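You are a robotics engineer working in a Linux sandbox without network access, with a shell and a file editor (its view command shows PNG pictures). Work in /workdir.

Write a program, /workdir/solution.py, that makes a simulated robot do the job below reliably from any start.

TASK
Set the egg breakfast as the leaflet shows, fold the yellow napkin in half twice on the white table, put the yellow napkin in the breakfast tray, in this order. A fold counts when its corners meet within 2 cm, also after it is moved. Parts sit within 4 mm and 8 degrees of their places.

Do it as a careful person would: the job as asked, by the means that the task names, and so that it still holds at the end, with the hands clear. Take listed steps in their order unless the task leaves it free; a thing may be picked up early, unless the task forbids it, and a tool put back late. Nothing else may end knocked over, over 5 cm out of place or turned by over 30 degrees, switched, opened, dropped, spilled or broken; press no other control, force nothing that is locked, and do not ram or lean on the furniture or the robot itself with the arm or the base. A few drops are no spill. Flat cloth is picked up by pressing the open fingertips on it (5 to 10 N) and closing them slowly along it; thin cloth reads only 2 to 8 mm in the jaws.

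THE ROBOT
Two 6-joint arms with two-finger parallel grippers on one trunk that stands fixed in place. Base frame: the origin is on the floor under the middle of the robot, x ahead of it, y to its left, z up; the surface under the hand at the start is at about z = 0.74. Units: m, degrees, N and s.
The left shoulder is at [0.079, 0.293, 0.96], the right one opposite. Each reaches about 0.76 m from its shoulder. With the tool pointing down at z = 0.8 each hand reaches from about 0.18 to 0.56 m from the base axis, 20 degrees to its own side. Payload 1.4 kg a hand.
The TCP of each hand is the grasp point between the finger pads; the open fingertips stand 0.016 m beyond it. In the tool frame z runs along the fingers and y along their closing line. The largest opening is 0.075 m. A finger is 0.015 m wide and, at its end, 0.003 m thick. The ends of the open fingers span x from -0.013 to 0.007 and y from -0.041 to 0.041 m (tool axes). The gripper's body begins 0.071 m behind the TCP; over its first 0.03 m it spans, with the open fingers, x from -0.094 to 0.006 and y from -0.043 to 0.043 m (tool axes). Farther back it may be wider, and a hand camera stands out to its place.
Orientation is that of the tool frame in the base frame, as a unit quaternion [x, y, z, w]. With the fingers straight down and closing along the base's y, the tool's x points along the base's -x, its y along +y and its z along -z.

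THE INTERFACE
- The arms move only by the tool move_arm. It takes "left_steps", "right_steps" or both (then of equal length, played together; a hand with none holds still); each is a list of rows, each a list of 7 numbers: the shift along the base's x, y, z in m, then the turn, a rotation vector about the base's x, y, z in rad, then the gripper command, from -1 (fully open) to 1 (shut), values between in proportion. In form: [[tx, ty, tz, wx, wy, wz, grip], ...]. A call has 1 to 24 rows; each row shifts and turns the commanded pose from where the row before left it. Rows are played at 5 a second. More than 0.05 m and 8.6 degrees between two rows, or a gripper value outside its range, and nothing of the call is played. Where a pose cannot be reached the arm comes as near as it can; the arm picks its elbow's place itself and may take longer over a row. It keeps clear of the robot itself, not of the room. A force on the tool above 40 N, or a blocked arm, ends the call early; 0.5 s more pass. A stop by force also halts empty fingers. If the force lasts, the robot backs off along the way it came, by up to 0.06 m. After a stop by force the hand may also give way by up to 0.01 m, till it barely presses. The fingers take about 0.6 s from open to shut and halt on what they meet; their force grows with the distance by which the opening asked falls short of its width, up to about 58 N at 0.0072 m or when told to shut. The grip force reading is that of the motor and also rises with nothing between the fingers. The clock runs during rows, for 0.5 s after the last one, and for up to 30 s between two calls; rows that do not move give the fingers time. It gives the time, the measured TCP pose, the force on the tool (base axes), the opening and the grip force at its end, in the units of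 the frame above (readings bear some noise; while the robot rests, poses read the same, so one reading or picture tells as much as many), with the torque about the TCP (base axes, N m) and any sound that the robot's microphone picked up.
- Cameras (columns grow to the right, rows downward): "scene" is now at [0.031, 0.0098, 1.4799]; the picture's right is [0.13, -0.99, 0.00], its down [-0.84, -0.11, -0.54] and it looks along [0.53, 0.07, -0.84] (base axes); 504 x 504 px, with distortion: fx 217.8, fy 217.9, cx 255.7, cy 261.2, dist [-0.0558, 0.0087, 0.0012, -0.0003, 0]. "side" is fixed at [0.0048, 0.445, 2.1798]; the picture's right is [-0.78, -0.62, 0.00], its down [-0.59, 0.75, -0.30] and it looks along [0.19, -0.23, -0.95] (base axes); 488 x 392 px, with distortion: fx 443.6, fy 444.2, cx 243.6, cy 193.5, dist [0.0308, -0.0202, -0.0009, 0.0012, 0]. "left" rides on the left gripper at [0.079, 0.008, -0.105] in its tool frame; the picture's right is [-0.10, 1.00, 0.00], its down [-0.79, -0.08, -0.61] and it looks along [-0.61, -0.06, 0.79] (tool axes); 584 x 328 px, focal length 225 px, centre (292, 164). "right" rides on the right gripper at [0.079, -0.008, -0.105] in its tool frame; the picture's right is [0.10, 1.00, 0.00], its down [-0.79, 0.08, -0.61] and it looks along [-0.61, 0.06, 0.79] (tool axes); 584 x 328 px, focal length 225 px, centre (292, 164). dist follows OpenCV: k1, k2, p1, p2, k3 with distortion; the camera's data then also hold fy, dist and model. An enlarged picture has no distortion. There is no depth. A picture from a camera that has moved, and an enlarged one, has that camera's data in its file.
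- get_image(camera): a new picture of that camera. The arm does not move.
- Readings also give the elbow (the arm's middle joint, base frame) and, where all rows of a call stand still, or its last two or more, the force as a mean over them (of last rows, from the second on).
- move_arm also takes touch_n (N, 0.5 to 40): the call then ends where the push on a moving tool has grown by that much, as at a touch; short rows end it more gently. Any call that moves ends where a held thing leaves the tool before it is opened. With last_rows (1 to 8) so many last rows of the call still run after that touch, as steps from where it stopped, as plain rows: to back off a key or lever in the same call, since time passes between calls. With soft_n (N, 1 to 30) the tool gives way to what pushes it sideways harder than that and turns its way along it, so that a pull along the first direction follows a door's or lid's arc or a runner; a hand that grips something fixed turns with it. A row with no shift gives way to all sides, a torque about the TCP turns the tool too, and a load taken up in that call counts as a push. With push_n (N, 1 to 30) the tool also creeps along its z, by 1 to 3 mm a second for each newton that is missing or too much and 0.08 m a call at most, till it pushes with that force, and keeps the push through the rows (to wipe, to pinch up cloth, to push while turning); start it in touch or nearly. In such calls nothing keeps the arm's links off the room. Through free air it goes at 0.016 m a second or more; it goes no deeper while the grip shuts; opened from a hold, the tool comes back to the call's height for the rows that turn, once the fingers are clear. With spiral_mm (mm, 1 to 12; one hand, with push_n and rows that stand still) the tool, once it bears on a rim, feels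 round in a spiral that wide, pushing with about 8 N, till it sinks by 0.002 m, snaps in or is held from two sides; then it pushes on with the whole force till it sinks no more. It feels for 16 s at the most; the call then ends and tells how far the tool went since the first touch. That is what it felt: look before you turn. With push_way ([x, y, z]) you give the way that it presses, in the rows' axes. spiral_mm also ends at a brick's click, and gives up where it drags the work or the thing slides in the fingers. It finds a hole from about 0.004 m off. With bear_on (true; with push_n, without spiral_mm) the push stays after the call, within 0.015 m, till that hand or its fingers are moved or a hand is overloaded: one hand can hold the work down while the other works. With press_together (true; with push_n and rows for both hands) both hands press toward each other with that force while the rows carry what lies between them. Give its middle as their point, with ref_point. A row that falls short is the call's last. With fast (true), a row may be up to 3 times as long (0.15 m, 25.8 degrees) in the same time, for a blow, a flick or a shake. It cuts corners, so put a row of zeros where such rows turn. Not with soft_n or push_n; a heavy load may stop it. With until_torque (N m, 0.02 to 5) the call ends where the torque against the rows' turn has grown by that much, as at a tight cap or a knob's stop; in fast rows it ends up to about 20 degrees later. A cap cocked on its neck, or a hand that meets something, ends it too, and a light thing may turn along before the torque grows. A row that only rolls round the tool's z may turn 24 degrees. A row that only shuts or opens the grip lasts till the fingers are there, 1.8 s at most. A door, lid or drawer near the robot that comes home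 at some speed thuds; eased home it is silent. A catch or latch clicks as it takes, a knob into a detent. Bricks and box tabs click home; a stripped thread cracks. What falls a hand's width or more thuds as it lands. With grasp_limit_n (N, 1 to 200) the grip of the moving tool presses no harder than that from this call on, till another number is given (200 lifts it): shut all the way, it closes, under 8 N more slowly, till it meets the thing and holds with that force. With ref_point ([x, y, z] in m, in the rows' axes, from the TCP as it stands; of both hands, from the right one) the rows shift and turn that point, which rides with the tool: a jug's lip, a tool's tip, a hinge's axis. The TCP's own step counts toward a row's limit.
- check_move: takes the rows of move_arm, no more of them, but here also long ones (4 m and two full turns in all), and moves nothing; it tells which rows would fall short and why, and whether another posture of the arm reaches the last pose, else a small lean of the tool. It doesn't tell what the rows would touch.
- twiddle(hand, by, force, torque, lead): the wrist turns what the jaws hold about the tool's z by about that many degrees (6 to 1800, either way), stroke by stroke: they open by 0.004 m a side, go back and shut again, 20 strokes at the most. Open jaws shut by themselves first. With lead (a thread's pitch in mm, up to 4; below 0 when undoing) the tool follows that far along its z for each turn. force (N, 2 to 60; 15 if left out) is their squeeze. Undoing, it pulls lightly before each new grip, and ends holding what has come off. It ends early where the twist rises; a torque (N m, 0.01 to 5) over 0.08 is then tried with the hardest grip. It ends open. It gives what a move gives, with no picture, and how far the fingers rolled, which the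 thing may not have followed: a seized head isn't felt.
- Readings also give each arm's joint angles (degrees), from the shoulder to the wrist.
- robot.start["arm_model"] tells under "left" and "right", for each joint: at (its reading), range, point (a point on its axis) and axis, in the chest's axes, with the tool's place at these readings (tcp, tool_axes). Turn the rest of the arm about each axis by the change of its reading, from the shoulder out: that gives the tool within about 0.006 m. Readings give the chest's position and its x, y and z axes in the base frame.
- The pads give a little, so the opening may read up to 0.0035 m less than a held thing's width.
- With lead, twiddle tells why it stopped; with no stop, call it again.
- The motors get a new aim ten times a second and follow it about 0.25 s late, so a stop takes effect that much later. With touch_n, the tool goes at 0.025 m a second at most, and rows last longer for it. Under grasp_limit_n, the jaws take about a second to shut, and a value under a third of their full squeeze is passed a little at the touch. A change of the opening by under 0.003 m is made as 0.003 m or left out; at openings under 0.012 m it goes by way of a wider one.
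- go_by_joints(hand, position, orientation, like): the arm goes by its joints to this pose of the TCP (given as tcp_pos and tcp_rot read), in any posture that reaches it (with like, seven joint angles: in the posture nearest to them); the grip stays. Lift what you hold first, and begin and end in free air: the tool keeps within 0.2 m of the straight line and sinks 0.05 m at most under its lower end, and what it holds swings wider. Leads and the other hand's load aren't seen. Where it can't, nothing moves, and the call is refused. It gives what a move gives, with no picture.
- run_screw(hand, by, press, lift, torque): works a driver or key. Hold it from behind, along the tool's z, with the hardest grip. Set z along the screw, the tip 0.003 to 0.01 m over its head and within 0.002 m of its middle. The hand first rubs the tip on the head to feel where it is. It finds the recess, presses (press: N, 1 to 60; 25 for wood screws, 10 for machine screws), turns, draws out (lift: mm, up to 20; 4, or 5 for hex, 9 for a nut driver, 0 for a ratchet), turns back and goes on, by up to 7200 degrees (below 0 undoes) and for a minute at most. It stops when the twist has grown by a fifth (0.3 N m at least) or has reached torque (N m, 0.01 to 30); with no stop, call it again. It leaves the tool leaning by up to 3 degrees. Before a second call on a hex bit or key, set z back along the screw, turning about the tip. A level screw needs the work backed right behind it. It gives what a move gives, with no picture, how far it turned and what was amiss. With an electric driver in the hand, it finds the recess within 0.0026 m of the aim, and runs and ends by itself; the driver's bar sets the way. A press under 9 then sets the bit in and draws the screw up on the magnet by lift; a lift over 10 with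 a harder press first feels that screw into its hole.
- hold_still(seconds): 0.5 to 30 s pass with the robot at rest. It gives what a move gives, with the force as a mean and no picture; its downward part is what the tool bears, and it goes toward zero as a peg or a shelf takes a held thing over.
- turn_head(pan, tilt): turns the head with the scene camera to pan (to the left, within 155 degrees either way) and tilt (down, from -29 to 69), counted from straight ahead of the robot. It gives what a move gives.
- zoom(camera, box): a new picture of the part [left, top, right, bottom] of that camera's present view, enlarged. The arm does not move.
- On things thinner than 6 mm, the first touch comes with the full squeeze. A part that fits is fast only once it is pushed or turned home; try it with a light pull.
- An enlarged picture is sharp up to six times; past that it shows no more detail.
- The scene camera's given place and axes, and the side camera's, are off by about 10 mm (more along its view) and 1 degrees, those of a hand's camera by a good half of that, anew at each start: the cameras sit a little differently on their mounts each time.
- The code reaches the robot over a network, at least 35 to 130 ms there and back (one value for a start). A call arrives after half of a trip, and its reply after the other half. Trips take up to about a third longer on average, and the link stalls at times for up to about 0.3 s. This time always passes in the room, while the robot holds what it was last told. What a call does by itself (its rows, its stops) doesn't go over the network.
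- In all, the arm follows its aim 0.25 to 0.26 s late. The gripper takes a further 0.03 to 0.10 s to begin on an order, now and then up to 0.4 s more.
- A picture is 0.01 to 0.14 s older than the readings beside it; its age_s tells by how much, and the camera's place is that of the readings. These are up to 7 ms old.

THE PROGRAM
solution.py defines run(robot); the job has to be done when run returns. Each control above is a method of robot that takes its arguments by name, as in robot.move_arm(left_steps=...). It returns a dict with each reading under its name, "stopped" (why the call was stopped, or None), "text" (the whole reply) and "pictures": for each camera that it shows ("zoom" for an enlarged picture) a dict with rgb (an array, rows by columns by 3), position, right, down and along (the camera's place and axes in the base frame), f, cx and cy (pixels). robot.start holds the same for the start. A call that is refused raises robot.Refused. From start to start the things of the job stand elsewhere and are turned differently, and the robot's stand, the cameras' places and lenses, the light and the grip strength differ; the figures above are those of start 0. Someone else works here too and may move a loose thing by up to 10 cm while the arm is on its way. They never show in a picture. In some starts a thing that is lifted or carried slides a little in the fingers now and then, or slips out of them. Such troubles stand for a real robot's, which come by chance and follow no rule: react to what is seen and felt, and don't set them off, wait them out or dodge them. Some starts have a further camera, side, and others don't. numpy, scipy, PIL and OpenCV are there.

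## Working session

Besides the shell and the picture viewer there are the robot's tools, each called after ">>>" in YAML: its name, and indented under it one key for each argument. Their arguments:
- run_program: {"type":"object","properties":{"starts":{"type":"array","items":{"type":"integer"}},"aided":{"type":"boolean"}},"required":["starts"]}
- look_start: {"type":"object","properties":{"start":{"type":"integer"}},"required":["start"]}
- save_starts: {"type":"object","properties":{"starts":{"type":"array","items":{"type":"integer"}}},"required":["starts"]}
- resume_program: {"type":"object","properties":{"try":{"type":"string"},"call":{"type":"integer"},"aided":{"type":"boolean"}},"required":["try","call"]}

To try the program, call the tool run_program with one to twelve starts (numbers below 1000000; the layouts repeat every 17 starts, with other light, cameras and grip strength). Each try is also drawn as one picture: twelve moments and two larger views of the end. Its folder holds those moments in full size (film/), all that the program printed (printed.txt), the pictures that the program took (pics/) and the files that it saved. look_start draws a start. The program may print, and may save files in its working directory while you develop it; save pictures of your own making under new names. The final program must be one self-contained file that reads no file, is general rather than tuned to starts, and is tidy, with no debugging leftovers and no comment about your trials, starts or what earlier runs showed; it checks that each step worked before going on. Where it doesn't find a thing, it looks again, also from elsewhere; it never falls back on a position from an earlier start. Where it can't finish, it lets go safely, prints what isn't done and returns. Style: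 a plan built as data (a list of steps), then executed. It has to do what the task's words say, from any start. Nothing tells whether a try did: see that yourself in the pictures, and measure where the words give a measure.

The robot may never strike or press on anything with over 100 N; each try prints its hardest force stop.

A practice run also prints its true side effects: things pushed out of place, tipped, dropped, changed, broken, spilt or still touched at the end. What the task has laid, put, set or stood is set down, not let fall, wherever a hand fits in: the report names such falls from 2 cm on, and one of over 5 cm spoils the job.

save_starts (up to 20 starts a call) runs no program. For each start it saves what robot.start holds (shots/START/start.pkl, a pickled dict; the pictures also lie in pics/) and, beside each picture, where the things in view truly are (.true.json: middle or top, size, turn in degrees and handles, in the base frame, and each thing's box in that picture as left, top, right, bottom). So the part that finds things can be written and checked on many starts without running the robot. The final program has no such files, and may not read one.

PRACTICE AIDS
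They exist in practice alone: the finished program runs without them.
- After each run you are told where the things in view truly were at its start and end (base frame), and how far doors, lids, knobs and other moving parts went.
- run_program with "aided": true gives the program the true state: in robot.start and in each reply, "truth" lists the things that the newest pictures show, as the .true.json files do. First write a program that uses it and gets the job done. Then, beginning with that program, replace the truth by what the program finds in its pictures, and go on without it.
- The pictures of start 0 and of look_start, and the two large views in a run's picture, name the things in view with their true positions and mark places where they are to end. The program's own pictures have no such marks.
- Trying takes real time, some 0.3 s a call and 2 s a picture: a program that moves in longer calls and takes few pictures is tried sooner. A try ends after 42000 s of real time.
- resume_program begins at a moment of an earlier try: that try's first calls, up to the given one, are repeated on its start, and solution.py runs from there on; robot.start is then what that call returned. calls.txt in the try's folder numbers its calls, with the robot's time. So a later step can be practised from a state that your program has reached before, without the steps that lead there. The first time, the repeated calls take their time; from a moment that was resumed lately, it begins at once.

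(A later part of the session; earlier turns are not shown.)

```bash
cd /workdir && ls -la . src tmp | head -120 && wc -l src/*.py && cat build.sh
```

```text
.:
total 92
drwxr-xr-x  8 agent agent  4096 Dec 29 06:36 .
drwxr-xr-x 22 root  root   4096 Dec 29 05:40 ..
-rwxr-xr-x  1 agent agent   220 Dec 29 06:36 build.sh
-rw-r--r--  1 agent agent   794 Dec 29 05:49 mont.py
drwxr-xr-x  2 agent agent  4096 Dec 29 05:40 pics
drwxr-xr-x 35 agent agent  4096 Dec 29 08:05 runs
drwxr-xr-x 19 agent agent  4096 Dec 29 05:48 shots
-rw-r--r--  1 agent agent 48560 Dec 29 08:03 solution.py
drwxr-xr-x  2 agent agent  4096 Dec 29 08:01 src
drwxr-xr-x  3 agent agent  4096 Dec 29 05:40 start0
drwxr-xr-x  2 agent agent  4096 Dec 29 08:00 tmp

src:
total 128
drwxr-xr-x 2 agent agent  4096 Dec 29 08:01 .
drwxr-xr-x 8 agent agent  4096 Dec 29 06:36 ..
-rw-r--r-- 1 agent agent  1759 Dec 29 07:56 dev.py
-rw-r--r-- 1 agent agent  1525 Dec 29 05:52 e1.py
-rw-r--r-- 1 agent agent  1127 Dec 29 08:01 e10.py
-rw-r--r-- 1 agent agent   969 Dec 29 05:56 e2.py
-rw-r--r-- 1 agent agent  1628 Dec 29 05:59 e3.py
-rw-r--r-- 1 agent agent  1243 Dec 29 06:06 e4.py
-rw-r--r-- 1 agent agent  1512 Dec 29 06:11 e5.py
-rw-r--r-- 1 agent agent  1096 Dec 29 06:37 e6.py
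-rw-r--r-- 1 agent agent  1369 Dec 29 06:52 e7.py
-rw-r--r-- 1 agent agent  3413 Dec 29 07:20 e8.py
-rw-r--r-- 1 agent agent  2181 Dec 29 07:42 e9.py
-rw-r--r-- 1 agent agent  2639 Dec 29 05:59 exp_base.py
-rw-r--r-- 1 agent agent  1532 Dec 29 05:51 kin.py
-rw-r--r-- 1 agent agent  4901 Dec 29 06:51 off.py
-rw-r--r-- 1 agent agent  2767 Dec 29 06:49 p1_math.py
-rw-r--r-- 1 agent agent  7240 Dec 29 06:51 p2_vision.py
-rw-r--r-- 1 agent agent  7688 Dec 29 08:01 p3_shapes.py
-rw-r--r-- 1 agent agent 12546 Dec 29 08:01 p4_robot.py
-rw-r--r-- 1 agent agent  4845 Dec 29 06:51 p5_belief.py
-rw-r--r-- 1 agent agent  3884 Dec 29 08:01 p7_cell.py
-rw-r--r-- 1 agent agent  3857 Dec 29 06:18 vis0.py
-rw-r--r-- 1 agent agent  6704 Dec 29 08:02 x_cloth.py

tmp:
total 64636
drwxr-xr-x 2 agent agent     4096 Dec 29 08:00 .
drwxr-xr-x 8 agent agent     4096 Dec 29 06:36 ..
-rw-r--r-- 1 agent agent      654 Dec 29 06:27 a.py
-rw-r--r-- 1 agent agent      867 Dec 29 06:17 b.py
-rw-r--r-- 1 agent agent     2876 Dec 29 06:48 bat.py
-rw-r--r-- 1 agent agent     2682 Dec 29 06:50 bat2.py
-rw-r--r-- 1 agent agent      606 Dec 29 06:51 bat3.py
-rw-r--r-- 1 agent agent     2248 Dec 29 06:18 c.py
-rw-r--r-- 1 agent agent    97084 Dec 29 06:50 cal.pkl
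-rw-r--r-- 1 agent agent      602 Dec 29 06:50 close.pkl
-rw-r--r-- 1 agent agent     1036 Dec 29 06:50 ext.py
-rw-r--r-- 1 agent agent      597 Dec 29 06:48 ext2.py
-rw-r--r-- 1 agent agent     1527 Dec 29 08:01 fake.py
-rw-r--r-- 1 agent agent     1193 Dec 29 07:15 feas.py
-rw-r--r-- 1 agent agent     2374 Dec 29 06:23 fing.pkl
-rw-r--r-- 1 agent agent     4584 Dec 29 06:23 fing.py
-rw-r--r-- 1 agent agent      605 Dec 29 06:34 k.py
-rw-r--r-- 1 agent agent     1219 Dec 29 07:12 kp.py
-rwxr-xr-x 1 agent agent      224 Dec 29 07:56 lg.sh
-rw-r--r-- 1 agent agent    70146 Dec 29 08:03 log.pkl
-rw-r--r-- 1 agent agent     1808 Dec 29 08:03 log.txt
-rw-r--r-- 1 agent agent  1921680 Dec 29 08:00 m.png
-rw-r--r-- 1 agent agent  2683400 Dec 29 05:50 m2.png
-rw-r--r-- 1 agent agent     1576 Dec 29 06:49 sf.py
-rw-r--r-- 1 agent agent     1170 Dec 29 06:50 sf2.py
-rw-r--r-- 1 agent agent      676 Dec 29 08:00 sp.py
-rw-r--r-- 1 agent agent 61289370 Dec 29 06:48 traypics.pkl
-rw-r--r-- 1 agent agent      350 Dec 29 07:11 v.py
-rw-r--r-- 1 agent agent      801 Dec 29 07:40 z.py
-rw-r--r-- 1 agent agent      484 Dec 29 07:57 zz.py
   31 src/dev.py
   25 src/e1.py
   21 src/e10.py
   22 src/e2.py
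   31 src/e3.py
   23 src/e4.py
   23 src/e5.py
   22 src/e6.py
   22 src/e7.py
   52 src/e8.py
   34 src/e9.py
   52 src/exp_base.py
   32 src/kin.py
   78 src/off.py
  108 src/p1_math.py
  159 src/p2_vision.py
  146 src/p3_shapes.py
  241 src/p4_robot.py
   97 src/p5_belief.py
   91 src/p7_cell.py
   78 src/vis0.py
  108 src/x_cloth.py
 1496 total
#!/bin/bash
cd /workdir
if [ -z "$1" ]; then cat src/p[0-9]*.py > solution.py; else cat src/p[0-9]*.py src/dev.py "$@" > solution.py; fi
python3 -c "import ast;ast.parse(open('solution.py').read())" && wc -l solution.py
```

```bash
cd /workdir && cat src/p1_math.py src/p4_robot.py
```

```text
"""Sets the egg breakfast, folds the napkin twice and lays it in the tray.

Everything is found by fitting the outlines of known shapes to camera pictures.  Poses are 4 x 4
matrices in the base frame; lengths are metres and angles radians, unless a name says degrees.
"""
import cv2
import numpy as np
from scipy.ndimage import maximum_filter, uniform_filter1d
from scipy.spatial.transform import Rotation

MM = 1e-3
DEG = np.pi / 180
TABLE = 0.74
X, Y, Z = np.eye(3)


class Trouble(Exception):
    """A step didn't go as planned."""


# ---------------------------------------------------------------- geometry

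def unit(v):
    v = np.asarray(v, float)
    return v / (np.linalg.norm(v, axis=-1, keepdims=True) + 1e-12)


def norm(v):
    return float(np.linalg.norm(v))


def wrap(angle):
    return (angle + np.pi) % (2 * np.pi) - np.pi


def heading(v):
    return float(np.arctan2(v[1], v[0]))


def rot(vector):
    return cv2.Rodrigues(np.asarray(vector, float))[0]


def rotvec(matrix):
    return Rotation.from_matrix(matrix[:3, :3]).as_rotvec()


def pose(position=(0, 0, 0), rotation=None):
    T = np.eye(4)
    T[:3, 3] = position
    if rotation is not None:
        T[:3, :3] = rotation
    return T


def inv(T):
    return pose(-T[:3, :3].T @ T[:3, 3], T[:3, :3].T)


def apply(T, points):
    return np.asarray(points) @ T[:3, :3].T + T[:3, 3]


def shifted(T, by):
    return pose(T[:3, 3] + by, T[:3, :3])


def nudge(x, pivot):
    """The motion that turns by x[3:] about the pivot and then shifts by x[:3]."""
    R = rot(x[3:])
    return pose(pivot + x[:3] - R @ pivot, R)


def motion(T, pivot):
    """The inverse of nudge."""
    return np.r_[apply(T, pivot) - pivot, rotvec(T)]


def blend(A, B, share):
    return nudge(share * motion(B @ inv(A), A[:3, 3]), A[:3, 3]) @ A


def spread(shift, turn):
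    """The covariance of a pose from its standard deviations."""
    return np.diag(np.r_[np.ones(3) * shift, np.ones(3) * turn] ** 2)


def pointing(yaw, tilt=0.0, lean=0.0):
    """A tool rotation: fingers down, tipped towards the heading yaw by tilt and to its left by lean."""
    return rot(yaw * Z) @ rot(lean * X) @ rot(-tilt * Y) @ np.diag([-1.0, 1.0, -1.0])


def segment(a, b, n):
    """Points along a straight edge, each with the step to the next."""
    a, b = np.asarray(a, float), np.asarray(b, float)
    return np.c_[a + (np.arange(n)[:, None] + 0.5) / n * (b - a), np.tile((b - a) / n, (n, 1))]


def circle(centre, radius, n):
    """Points and steps round a level circle, anticlockwise."""
    a = np.arange(n) * 2 * np.pi / n
    c, s = np.cos(a), np.sin(a)
    return np.c_[centre + radius * np.c_[c, s, 0 * a], a[1] * radius * np.c_[-s, c, 0 * a]]


def backwards(edges):
    return edges * [1, 1, 1, -1, -1, -1]


# ---------------------------------------------------------------- the robot

OPEN = 75 * MM
TIP = 16 * MM * Z


class Arm:
    """One arm's kinematics and readings, and the aim that its soft joints need to reach a pose."""
    UPPER, FORE, WRIST, HAND = 0.264, np.array([0.245, 0, 0.06]), 0.074, np.array([0.044, 0, 0.1664])
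    FLANGE = np.array([[0, 0, 1.0], [0, 1, 0], [-1, 0, 0]])
    LOW, HIGH = np.radians([[-140, -85, 24, -86, -86, -115], [140, 114, 165, 86, 86, 115]])
    FRICTION = np.radians([0.3, 0.85, 0.6, 0.5, 0.35, 0.4])
    STIFFNESS = np.array([80, 80, 80, 10, 10, 10])
    SHELL = MM * np.array([[-44, 0, -125, 38], [86, -8, -114, 17], [60, -8, -110, 8], [35, -8, -105, 8]] +
                          [[x, y, -91, 20] for x in (-12, -44, -76) for y in (-36, 0, 36)])
    FINGER = MM * np.array([[5, 1.5, 14, 2], [-3, 1.5, 14, 2], [4, 3, 3, 3.5], [-12, 3, 4, 3.5], [2, 4, -10, 5],
                            [-12, 4, -10, 5], [-26, 4, -10, 5], [-1, 8, -26, 8], [-22, 8, -26, 8], [-42, 7, -27, 7],
                            [-5, 12, -48, 12], [-32, 12, -48, 12], [-62, 11, -49, 11], [-80, 11, -62, 11]])
    BACKLASH = np.radians([0.18, 0, 0, 0.05, 0.07, 0.1])

    def __init__(self, side, start):
        self.side, self.sign = side, 1 if side == 'left' else -1
        self.base = np.array(start['chest position']) + [0.06, 0.3 * self.sign, 0]
        self.errors = np.zeros(15)
        self.read(start)
        self.aim, self.goal, self.way, self.opening = self.forward(self.q), self.q, np.zeros(6), OPEN
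        self.push = np.zeros(3)
        self.lag = np.c_[np.zeros(6), self.FRICTION]
        self.doubt = np.array([np.diag([f, f / 4]) ** 2 for f in self.FRICTION])
        self.mount = inv(self.aim) @ Picture.placed(start['pictures'][side])

    def read(self, reply):
        turn = Rotation.from_quat(reply[self.side + '_tcp_rot']).as_matrix()
        self.q = self.inverse(pose(reply[self.side + '_tcp_pos'], turn))
        self.gap = reply[self.side + '_finger_gap']
        self.force = np.array(reply[self.side + '_wrist_force'])

    def links(self, q):
        """The places of the elbow, of the wrist's two joints and of its motor, and the tool's pose."""
        plane = rot(q[0] * Z)
        elbow = self.base + plane @ (0.02 * X + self.UPPER * rot(q[1] * Y) @ Z)
        knuckle = elbow + plane @ rot((q[1] + q[2] - np.pi / 2) * Y) @ self.FORE
        hand = plane @ rot((q[1] + q[2] + q[3] - np.pi / 2) * Y)
        wrist = knuckle + self.WRIST * hand[:, 0]
        R = hand @ rot(q[4] * Z) @ rot(q[5] * X) @ self.FLANGE
        return elbow, knuckle, wrist, wrist + 0.065 * hand[:, 2], pose(wrist + R @ self.HAND, R)

    def forward(self, q):
        return self.links(q)[-1]

    def spheres(self, T, opening):
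        """Centres and radii of spheres that make up the arm with its tool at T, the fingers last."""
        elbow, knuckle, wrist, motor, _ = self.links(self.inverse(T))
        shares = np.linspace(0, 1, 7)[:, None]
        crook = elbow + 0.3 * rot(0.5 * unit(np.cross(knuckle - elbow, elbow - self.base))) @ (knuckle - elbow)
        links = np.vstack([self.base + shares * (elbow - self.base), crook + shares * (knuckle - crook), wrist, motor])
        radii = np.array([60, 45, 40, 40, 40, 48, 55, 52, 46, 40, 40, 40, 42, 44, 42, 44]) * MM
        hand = np.vstack([self.SHELL * [1, -self.sign, 1, 1]] +
                         [(self.FINGER + [0, opening / 2, 0, 0]) * [1, side, 1, 1] for side in (-1, 1)])
        return np.vstack([links, apply(T, hand[:, :3])]), np.r_[radii, hand[:, 3]]

    def inverse(self, T):
        """The joint angles for a pose; beyond the arm's reach the elbow is under its limit."""
        wrist = apply(T, -self.HAND) - self.base
        swing = heading(wrist)
        M = rot(-swing * Z) @ T[:3, :3] @ self.FLANGE.T
        pitch = np.arctan2(-M[2, 0], M[0, 0])
        out = np.hypot(wrist[0], wrist[1]) - 0.02 - self.WRIST * np.cos(pitch)
        up = wrist[2] + self.WRIST * np.sin(pitch)
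        fore = norm(self.FORE)
        cosine = (out ** 2 + up ** 2 - self.UPPER ** 2 - fore ** 2) / (2 * self.UPPER * fore)
        bend = np.arccos(max(cosine, -1)) if cosine < 1 else -np.sqrt(2 * cosine - 2)
        shoulder = np.arctan2(out, up) - np.arctan2(fore * np.sin(bend), self.UPPER + fore * np.cos(bend))
        elbow = bend + np.arctan2(self.FORE[2], self.FORE[0])
        return np.array([swing, shoulder, elbow, wrap(pitch + np.pi / 2 - shoulder - elbow),
                         np.arcsin(np.clip(M[1, 0], -1, 1)), np.arctan2(-M[1, 2], M[1, 1])])

    def slip(self, q, errors):
        """How far the links stand from the motors' angles: by a fixed offset and by their weight."""
        upper, fore, hand = np.sin(q[1]), np.sin(q[1] + q[2] - 0.24), np.sin(q[1] + q[2] + q[3])
        return errors[:6] + np.r_[0, errors[6:9] * [upper + 0.6 * fore, fore + 0.4 * hand, hand], 0, 0]

    def true(self, q, errors):
        """Where the tool truly is at these motor angles, given the errors of the joints and the base."""
        return nudge(errors[9:], self.base) @ self.forward(q + self.slip(q, errors) - self.way * self.BACKLASH)

    @property
    def pose(self):
        return self.true(self.q, self.errors)

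    @property
    def target(self):
        """The true pose that the tool was last sent to."""
        return self.true(self.goal, self.errors)

    def joints(self, T):
        """The motor angles that bring the tool truly to a pose."""
        q = self.inverse(inv(nudge(self.errors[9:], self.base)) @ T)
        return q - self.slip(q - self.errors[:6], self.errors) + self.way * self.BACKLASH

    def margin(self, T):
        """How far the joints stay from their limits at a pose; below zero it is out of reach."""
        q = self.joints(T)
        return float(np.minimum(q - self.LOW, self.HIGH - q).min())

    def line(self, T, speed=0.12, start=None):
        """Poses, one for each row, that ease along the straight line to T."""
        start = self.target if start is None else start
        step = motion(T @ inv(start), start[:3, 3])
        return [blend(start, T, s) for s in eased(max(norm(step[:3]), 0.25 * norm(step[3:])), speed)]

    def sweep(self, T, speed=0.18, rise=0.0):
        """Poses that ease to T by an even turn of all joints, with the shoulder raised on the way."""
        a, b = self.inverse(self.target), self.inverse(T)
        length = max(norm(T[:3, 3] - self.target[:3, 3]), np.abs((b - a) * [0.45, 0.4, 0.35, 0.25, 0.25, 0.25]).max())
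        return [self.forward(a + s * (b - a) - rise * (1 - (2 * s - 1) ** 4) * np.eye(6)[1])
                for s in eased(length + 0.6 * rise, speed)]

    def aim_at(self, T):
        """The pose to command: each joint is aimed past its goal by as much as it trails."""
        step = self.joints(T) - self.goal
        self.way = np.where(np.abs(step) > 0.04 * DEG, np.sign(step), self.way)
        self.goal = np.where(np.abs(step) > 0.04 * DEG, self.joints(T), self.goal)
        return self.forward(self.goal + self.lag[:, 0] + self.way * self.lag[:, 1] + self.give(self.goal))

    def give(self, q):
        """How far the joints give way when the fingertips exert the push."""
        if not self.push.any():
            return np.zeros(6)
        tips = np.array([apply(self.forward(q + step), TIP) for step in 1e-5 * np.eye(7, 6)])
        return (tips[:6] - tips[6]) / 1e-5 @ self.push / self.STIFFNESS

    def learn(self, before):
        """Updates the joints' lags after a free move from the angles `before`."""
        trailing = self.inverse(self.aim) - self.q
        travel = norm(self.q - before)
        for j, way in enumerate(self.way):
            self.doubt[j] += np.diag([0.3, 0.15]) ** 2 * self.FRICTION[j] ** 2 * (0.05 + min(travel, 1))
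            h = np.array([1, way])
            noise = 0.06 * DEG if way else self.FRICTION[j]
            gain = self.doubt[j] @ h / (h @ self.doubt[j] @ h + noise ** 2)
            self.lag[j] += gain * (trailing[j] - h @ self.lag[j])
            self.doubt[j] -= np.outer(gain, h @ self.doubt[j])
        self.lag[:, 1] = np.clip(self.lag[:, 1], 0.3 * self.FRICTION, 2.5 * self.FRICTION)

    def lose_track(self):
        """Guesses the command after the robot has changed it by itself."""
        self.goal = self.q
        self.aim = self.forward(self.q + self.way * self.lag[:, 1])
        self.lag[:, 0] = 0
        self.doubt[:, 0, 0] += (2 * self.FRICTION) ** 2


def eased(length, speed):
    """The shares of a way that are done after each row, with a soft start and end."""
    n = max(1, int(np.ceil(5 * length / speed + min(2.0, length / (3 * MM)) - 1)))
    rates = np.minimum(np.minimum(np.arange(n) + 1, n - np.arange(n)), 2.5)
    return np.cumsum(rates) / rates.sum()


def grip_command(opening):
    return float(np.clip(1 - 2 * opening / OPEN, -1, 1))


class Body:
    """Both arms and the cameras."""

    def __init__(self, robot):
        self.robot = robot
        self.left, self.right = self.arms = [Arm(side, robot.start) for side in ('left', 'right')]
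        self.lenses = dict(robot.start['pictures'])

    def call(self, control, **arguments):
        reply = getattr(self.robot, control)(**arguments)
        for arm in self.arms:
            arm.read(reply)
        return reply

    def play(self, aims, openings=None, **options):
        """Commands the aims, a list of poses for each arm, row by row.  Returns the last reply."""
        rows = {arm: [] for arm in aims}
        for k in range(max(map(len, aims.values()))):
            steps = {}
            for arm, path in aims.items():
                aim = path[min(k, len(path) - 1)]
                steps[arm], arm.aim = motion(aim @ inv(arm.aim), arm.aim[:3, 3]), aim
                if openings and arm in openings:
                    arm.opening = openings[arm][min(k, len(openings[arm]) - 1)]
            parts = 1 + int(max(max(norm(s[:3]) / 0.049, norm(s[3:]) / (8.4 * DEG)) for s in steps.values()))
            for arm, step in steps.items():
                rows[arm] += [[*(step / parts).tolist(), grip_command(arm.opening)]] * parts
        count = len(next(iter(rows.values())))
        size = int(np.ceil(count / np.ceil(count / 24)))
        for k in range(0, count, size):
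            reply = self.call('move_arm', **{arm.side + '_steps': r[k:k + size] for arm, r in rows.items()}, **options)
            if reply['stopped']:
                break
        astray = any(norm(arm.forward(arm.q)[:3, 3] - arm.aim[:3, 3]) > 0.06 for arm in aims)
        if reply['stopped'] or astray:
            for arm in aims:
                arm.lose_track()
        if astray and not reply['stopped']:
            raise Trouble('an arm did not follow its way')
        return reply

    def move(self, paths, openings=None, rest=0, free=True, **options):
        """Takes the tools along true poses.  Only a move through free air teaches the joints' lags."""
        before = {arm: arm.q for arm in paths}
        for arm, path in paths.items():
            if arm.margin(path[-1]) < -1.5 * DEG:
                raise Trouble(f'the {arm.side} arm cannot reach there')
        aims = {arm: [arm.aim_at(T) for T in path + path[-1:] * rest] for arm, path in paths.items()}
        reply = self.play(aims, openings, **options)
        if reply['stopped'] and free:
            raise Trouble('a move was stopped: ' + str(reply['stopped']))
        for arm in paths:
            if free:
                arm.learn(before[arm])
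        return reply

    def settle(self, targets, within=0.6 * MM, tries=4):
        """Corrects the tools until they rest at their targets."""
        for _ in range(tries):
            off = {arm: T for arm, T in targets.items() if norm(arm.pose[:3, 3] - T[:3, 3]) > within}
            if not off:
                break
            for arm in off:
                arm.goal = arm.q
            self.move({arm: [T] for arm, T in off.items()}, rest=1)

    def grip(self, arm, opening, rows=1, **options):
        """Changes the opening evenly over so many rows."""
        openings = np.linspace(min(arm.opening, OPEN), opening, rows + 1)[1:]
        return self.play({arm: [arm.aim] * rows}, {arm: openings}, **options)

    def picture(self, camera, box=None):
        """The camera's whole picture, or an enlarged part of it."""
        if box is None:
            return Picture(self.robot.get_image(camera=camera)['pictures'][camera])
        return Picture(self.robot.zoom(camera=camera, box=[int(round(v)) for v in box])['pictures']['zoom'])
```

```bash
cd /workdir && cat src/p2_vision.py src/p3_shapes.py
```

```text
# ---------------------------------------------------------------- pictures and outline fitting

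class Picture:
    """An undistorted picture.  Its channels are log brightness, log red/blue and log red/green."""

    def __init__(self, data):
        self.rgb = data['rgb']
        self.size = np.array(self.rgb.shape[1::-1])
        self.pose = self.placed(data)
        self.f, self.centre = data['f'], np.array([data['cx'], data['cy']]) - 0.5
        log = np.log(cv2.GaussianBlur(self.rgb.astype(np.float32), (0, 0), 0.7) + 12)
        self.channels = np.dstack([log.mean(2), log[..., 0] - log[..., 2], log[..., 0] - log[..., 1]])
        self.blocked = np.zeros(self.rgb.shape[:2], np.uint8)

    @staticmethod
    def placed(data):
        """The camera's pose as the robot gives it."""
        axes = np.array([data['right'], data['down'], data['along']]).T
        return pose(data['position'], Rotation.from_matrix(axes).as_matrix())

    @property
    def eye(self):
        return self.pose[:3, 3]

    def depth(self, points):
        return (points - self.eye) @ self.pose[:3, 2]

    def project(self, points):
        C = (points - self.eye) @ self.pose[:3, :3]
        return C[..., :2] / np.maximum(C[..., 2:], 1e-3) * self.f + self.centre

    def onto(self, pixels, z):
        """Where the pixels' rays meet the level plane at height z."""
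        flat = (np.asarray(pixels, float) - self.centre) / self.f
        rays = flat @ self.pose[:3, :2].T + self.pose[:3, 2]
        return self.eye + rays * ((z - self.eye[2]) / rays[..., 2:])

    def shows(self, pixels, border=3):
        inside = ((pixels > border) & (pixels < self.size - 1 - border)).all(-1)
        at = np.clip(pixels, 0, self.size - 1).astype(int)
        return inside & (self.blocked[at[..., 1], at[..., 0]] == 0)

    def block(self, points, grow=2):
        """Rules out the part of the picture that a convex body covers."""
        points = points[self.depth(points) > 0.01]
        if len(points) > 2:
            hull = cv2.convexHull(np.clip(self.project(points), -3e4, 3e4).astype(np.int32))
            cv2.fillConvexPoly(self.blocked, hull, 1)
            cv2.polylines(self.blocked, [hull], True, 1, 2 * int(grow) + 1)


def sample(image, pixels):
    pixels = pixels.astype(np.float32)
    return cv2.remap(image, pixels[..., 0], pixels[..., 1], cv2.INTER_LINEAR, borderMode=cv2.BORDER_REPLICATE)


# Edges run so that the body is on their left as the camera sees it.  An edge detector gets the steps
# of the channels across an edge, from the body outwards, and tells how much each looks like its edge.

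def any_edge(step):
    return (step[..., 0] / 0.035) ** 2 + (step[..., 1] / 0.03) ** 2


def lit_edge(step):
    return (np.minimum(step[..., 0], -0.3 * step[..., 0]) / 0.03) ** 2


def dark_edge(step):
    return (np.maximum(step[..., 0], 0) / 0.08) ** 2


def gated(step, colour_change):
    """Edges count as far as the colour changes across them in the expected way."""
    return np.clip(5 * uniform_filter1d(colour_change, 5, axis=-1), 0, 1) ** 2 * any_edge(step)


def wood_edge(step):
    return gated(step, (0.17 * step[..., 1] - step[..., 2]) / 0.11)


def blue_edge(step):
    return gated(step, step[..., 1] / 0.3)


def warm_edge(step):
    return gated(step, -step[..., 1] / 0.3)


class Edges:
    """Model edges laid over one picture, with the edge strength found along each one's normal."""

    def __init__(self, picture, T, edges, detector, reach):
        points = apply(T, edges[:, :3])
        pixels = picture.project(points)
        seen = picture.shows(pixels) & (picture.depth(points) > 0.02)
        self.picture, self.points, self.pixels = picture, points[seen], pixels[seen]
        self.count = int(seen.sum())
        if self.count:
            step = 10 * (picture.project(self.points + 0.1 * edges[seen, 3:] @ T[:3, :3].T) - self.pixels)
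            along, self.share = unit(step), np.minimum(np.linalg.norm(step, axis=1) / 5, 1)
            self.normal = np.c_[-along[:, 1], along[:, 0]]
            stops = np.arange(-reach - 0.5, reach + 1)
            across = self.pixels[:, None] + stops[:, None] * self.normal[:, None]
            values = sum(sample(picture.channels, across + k * along[:, None]) for k in (-1.5, 0, 1.5)) / 3
            self.offsets = stops[1:] - 0.5
            self.strength = detector(np.diff(values, axis=1)) * picture.shows(across[:, 1:], 1)

    def pull(self, x, pivot, width):
        """Normal equations that draw the edges, moved by x, to the picture's edges nearby."""
        picture, points = self.picture, apply(nudge(x, pivot), self.points)
        pixels = picture.project(points)
        offset = ((pixels - self.pixels) * self.normal).sum(1)
        weights = self.strength * np.exp(-0.5 * ((self.offsets - offset[:, None]) / width) ** 2)
        total = weights.sum(1)
        miss = weights @ self.offsets / (total + 1e-12) - offset
        trust = self.share * total / (total + 1) / (1 + (2 * miss / width) ** 2)
        inward = -((pixels - picture.centre) * self.normal).sum(1)
        gradient = np.c_[picture.f * self.normal, inward] @ picture.pose[:3, :3].T / picture.depth(points)[:, None]
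        J = np.c_[gradient, np.cross(points - pivot - x[:3], gradient)]
        return J.T @ (J * trust[:, None]), J.T @ (trust * miss), trust.sum()


class Fit:
    """A shape's pose, refined from T by its edges in some pictures.

    The covariance is that of a motion about the pivot.  The search starts `within` so many metres of
    the model's edges.  support is the share of the visible model edges that the pictures bear out.
    """

    def __init__(self, shape, pictures, T, covariance, within, pivot=None):
        self.pivot = T[:3, 3] if pivot is None else pivot
        prior, x = np.linalg.inv(covariance), np.zeros(6)
        self.information, self.support, self.count = np.zeros((6, 6)), 0.0, 0
        scales = [p.f / max(float(p.depth(T[:3, 3])), 0.1) for p in pictures]
        width = within / 2
        while True:
            widths = [max(width * scale, 1.2) for scale in scales]
            now = nudge(x, self.pivot) @ T
            sets = [(Edges(p, now, edges, detector, int(2.5 * w + 2)), w) for p, w in zip(pictures, widths)
                    for edges, detector in shape.edges(apply(inv(now), p.eye), p.f)]
            sets = [(edges, w) for edges, w in sets if edges.count]
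            if not sets:
                break
            start, pivot_now = x.copy(), self.pivot + x[:3]
            for _ in range(5):
                pulls = [(edges.pull(x - start, pivot_now, w), 1 / w ** 2) for edges, w in sets]
                self.information = sum(p[0] * weight for p, weight in pulls)
                drive = sum(p[1] * weight for p, weight in pulls)
                x = x + np.linalg.solve(self.information + prior, drive - prior @ x)
            self.count = sum(edges.share.sum() for edges, _ in sets)
            self.support = sum(p[2] for p, _ in pulls) / self.count
            if max(widths) <= 1.2:
                break
            width /= 2
        self.x, self.pose = x, nudge(x, self.pivot) @ T
        self.covariance = np.linalg.inv(self.information + prior)
        self.strain = float(x @ prior @ x)


# ---------------------------------------------------------------- the shapes of the things

def facing(edges, eye, up=Z):
    """Turns edges of a face round if the camera sees that face from behind."""
    return edges if (eye - edges[0, :3]) @ up > 0 else backwards(edges)


def rectangle(x0, x1, y0, y1, z, step):
    corners = np.array([[x0, y0, z], [x1, y0, z], [x1, y1, z], [x0, y1, z]])
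    return [segment(a, b, max(2, int(norm(b - a) / step))) for a, b in zip(corners, np.roll(corners, -1, 0))]


class Tray:
    """The breakfast tray: y runs towards its row of rings, and z from its underside."""
    HALF, HEIGHT, FLOOR, WALL = np.array([120, 172]) * MM, 22 * MM, 6 * MM, 8 * MM
    RING_Y, RING_TOP, RING_WALL, ROUND = 133.8 * MM, 12 * MM, 4 * MM, 2 * MM
    RINGS = [(-84 * MM, 19.7 * MM), (-27 * MM, 16.7 * MM), (27 * MM, 16.7 * MM), (84 * MM, 19.7 * MM)]
    REST_X, REST_Y, REST_SEAT, REST_TOP = 22 * MM, 80 * MM, 14 * MM, 19 * MM
    DIVIDER, DIVIDER_TOP = (50 * MM, 56 * MM), 14 * MM
    BED = np.array([0, -57, 6]) * MM

    def distances(self, points):
        """How far points lie from the tray's walls, and over its floor or the table round it."""
        out = (np.abs(points[:, :2]) - self.HALF).max(1)
        wall = np.hypot(np.maximum(np.abs(out + self.WALL / 2) - self.WALL / 2, 0), np.maximum(points[:, 2] - self.HEIGHT, 0))
        return wall, points[:, 2] - (out < 0) * np.where(points[:, 1] > self.DIVIDER[0], self.DIVIDER_TOP, self.FLOOR)

    def edges(self, eye, f):
        (w, l), outline = self.HALF, []
        for side in rectangle(-w, w, -l, l, 0, 6 * MM):
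            out = unit(np.cross(side[0, 3:], Z))
            beyond = (eye - side[0, :3]) @ out
            if beyond < 0:
                grazed = unit((eye[2] - self.HEIGHT) * out - beyond * Z)
                side[:, :3] += self.HEIGHT * Z + self.ROUND * (grazed - out - Z)
            outline.append(side[1:-1])
        tops = []
        for x, radius in self.RINGS:
            centre = np.array([x, self.RING_Y, self.RING_TOP])
            tops += [circle(centre, radius + self.RING_WALL, 40), backwards(circle(centre, radius, 36))]
        tops = np.vstack(tops)
        rays = eye - tops[:, :3]
        at_rim = tops[:, :3] + rays * (self.HEIGHT - self.RING_TOP) / rays[:, 2:]
        in_sight = (np.abs(at_rim[:, :2]) < self.HALF - self.WALL - MM).all(1)
        resolved = f * self.RING_WALL * rays[:, 2] / (rays ** 2).sum(1) > 2.2
        return [(np.vstack(outline), wood_edge), (tops[in_sight & resolved], lit_edge)]


class Turned:
    """A body of revolution about z, given by the radii and heights (mm) of its profile from the foot up."""

    def __init__(self, profile, detector, lines=(), smooth=False):
        self.r, self.h = np.array(profile, float).T * MM
        self.radius, self.height, self.detector, self.lines = self.r.max(), self.h[-1], detector, lines
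        lengths = np.r_[0, np.cumsum(np.hypot(np.diff(self.r), np.diff(self.h)))]
        s = np.linspace(0, lengths[-1], 1 + int(lengths[-1] / (1.5 * MM)))
        r, h = np.interp(s, lengths, self.r), np.interp(s, lengths, self.h)
        self.side = np.c_[r[1:] + r[:-1], h[1:] + h[:-1]] / 2, unit(np.c_[np.diff(h), -np.diff(r)])
        self.rims = [] if smooth else [circle(h * Z, r, 60) for r, h in zip(self.r, self.h) if r > 0.45 * self.radius]
        self.surface = np.vstack([circle(h * Z, r, 16)[:, :3] for r, h in zip(r[::3], h[::3])] +
                                 [circle(self.height * Z, self.r[-1], 16)[:, :3]])

    def distance(self, points):
        """Roughly how far the points lie outside the body."""
        z = points[..., 2]
        out = np.hypot(points[..., 0], points[..., 1]) - np.interp(z, self.h, self.r)
        over = np.maximum(-z, z - self.height)
        return np.where((out > 0) & (over > 0), np.hypot(out, over), np.maximum(out, over))

    def clear(self, edges, eye, steps):
        rays = unit(edges[:, :3] - eye)
        return self.distance(edges[:, None, :3] + steps[:, None] * rays[:, None]).min(1) > -0.12 * MM

    def outline(self, eye):
        (r, h), (nr, nh) = self.side[0].T, self.side[1].T
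        cosine = (r - nh * (eye[2] - h) / np.maximum(nr, 1e-3)) / max(np.hypot(eye[0], eye[1]), 1e-6)
        r, h, nr, nh, cosine = (v[np.abs(cosine) < 1] for v in (r, h, nr, nh, cosine))
        found = []
        for sign in (-1, 1):
            angle = heading(eye) + sign * np.arccos(cosine)
            out = np.c_[np.cos(angle), np.sin(angle), 0 * angle]
            points = out * r[:, None] + h[:, None] * Z
            found.append(np.c_[points, 1.5 * MM * unit(np.cross(eye - points, out * nr[:, None] + nh[:, None] * Z))])
        found += [facing(rim, eye) for rim in self.rims]
        found = np.vstack(found)
        steps = np.array([0.7, 1.5, 3, 6, 10, 15, 21, 28, 36]) * MM
        return found[self.clear(found, eye, np.r_[-steps, steps])]

    def edges(self, eye, f):
        sets = [(self.outline(eye), self.detector)]
        for r, h in self.lines:
            line = circle(h * MM * Z, r * MM, 48)
            sets.append((line[self.clear(line, eye, -np.array([1, 3, 8, 20]) * MM)], any_edge))
        return sets


class Egg(Turned):
    def __init__(self, detector, waist=24.5, power=2.0):
        a = np.linspace(-np.pi / 2, np.pi / 2, 61)
        h = 28.5 * (1 + np.sin(a))
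        r = np.cos(a) * (1 - 0.15 * np.sin(a))
        super().__init__(np.c_[21 * r / r.max(), h], detector, smooth=True)

    def outline(self, eye):
        """Points spread evenly round the outline, found as the hull of the surface seen from the eye."""
        view = unit(eye - self.height / 2 * Z)
        across = unit(np.cross(view, Z + 1e-3 * X))
        angles = np.arange(64) * np.pi / 32
        ways = np.cos(angles)[:, None] * across + np.sin(angles)[:, None] * np.cross(view, across)
        normals = unit(ways + view * self.radius / norm(eye - self.height / 2 * Z))
        level = np.hypot(normals[:, 0], normals[:, 1])
        k = (level[:, None] * self.r + normals[:, 2:] * self.h).argmax(1)
        points = np.c_[unit(normals[:, :2]) * self.r[k, None], self.h[k]]
        return np.c_[points, 2.3 * MM * unit(np.cross(eye - points, normals))]


TRAY = Tray()
CUP = Turned([(19, 0), (19, 5), (7.5, 10), (7.5, 15), (22.7, 31), (23.5, 40.5), (22.3, 42)], blue_edge, [(19.7, 42)])
SHAKER = [(15.5, 0), (16, 0.7), (16, 49), (12, 55), (6, 56)]
SALT, PEPPER = Turned(SHAKER, any_edge, [(16, 44)]), Turned(SHAKER, any_edge, [(16, 44)])
BROWN_EGG, WHITE_EGG = Egg(any_edge), Egg(any_edge)


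class Fingers:
    """The outline of the fingers as the hand's own camera sees it, in the tool frame."""
    BACK = np.array([[6, 2.66, 15.5], [5.4, 7.58, -9.8], [5.6, 22.03, -45]]) * MM
    HULL = np.array([[7, 0, 16], [7, 3, 16], [-5, 0, 16], [-13, 0, 8], [-42, 0, -20], [7, 7.6, -10]]) * MM
    ROOT = np.array([[7, 0, -10], [7, 7.6, -10], [-32, 0, -10], [7, 23, -45], [7, 25, -70], [7, -40, -70],
                     [-94, 0, -60], [-94, 23, -70], [-42, 0, -20]]) * MM

    def __init__(self, gap):
        self.gap = gap

    def both(self, points):
        return [(points + self.gap / 2 * Y) * [1, side, 1] for side in (-1, 1)]

    def edges(self, eye, f):
        found = []
        for side, (tip, knee, root) in zip((-1, 1), self.both(self.BACK)):
            end = np.array([6 * MM, side * (self.gap / 2 + 1.5 * MM), 16 * MM])
            edges = np.vstack([segment(root, knee, 18)[3:-1], segment(knee, tip, 10)[1:-1],
                               segment(end + side * 0.5 * MM * Y, end - side * 0.5 * MM * Y, 3)])
            found.append(edges if side > 0 else backwards(edges))
        return [(np.vstack(found), dark_edge)]
```

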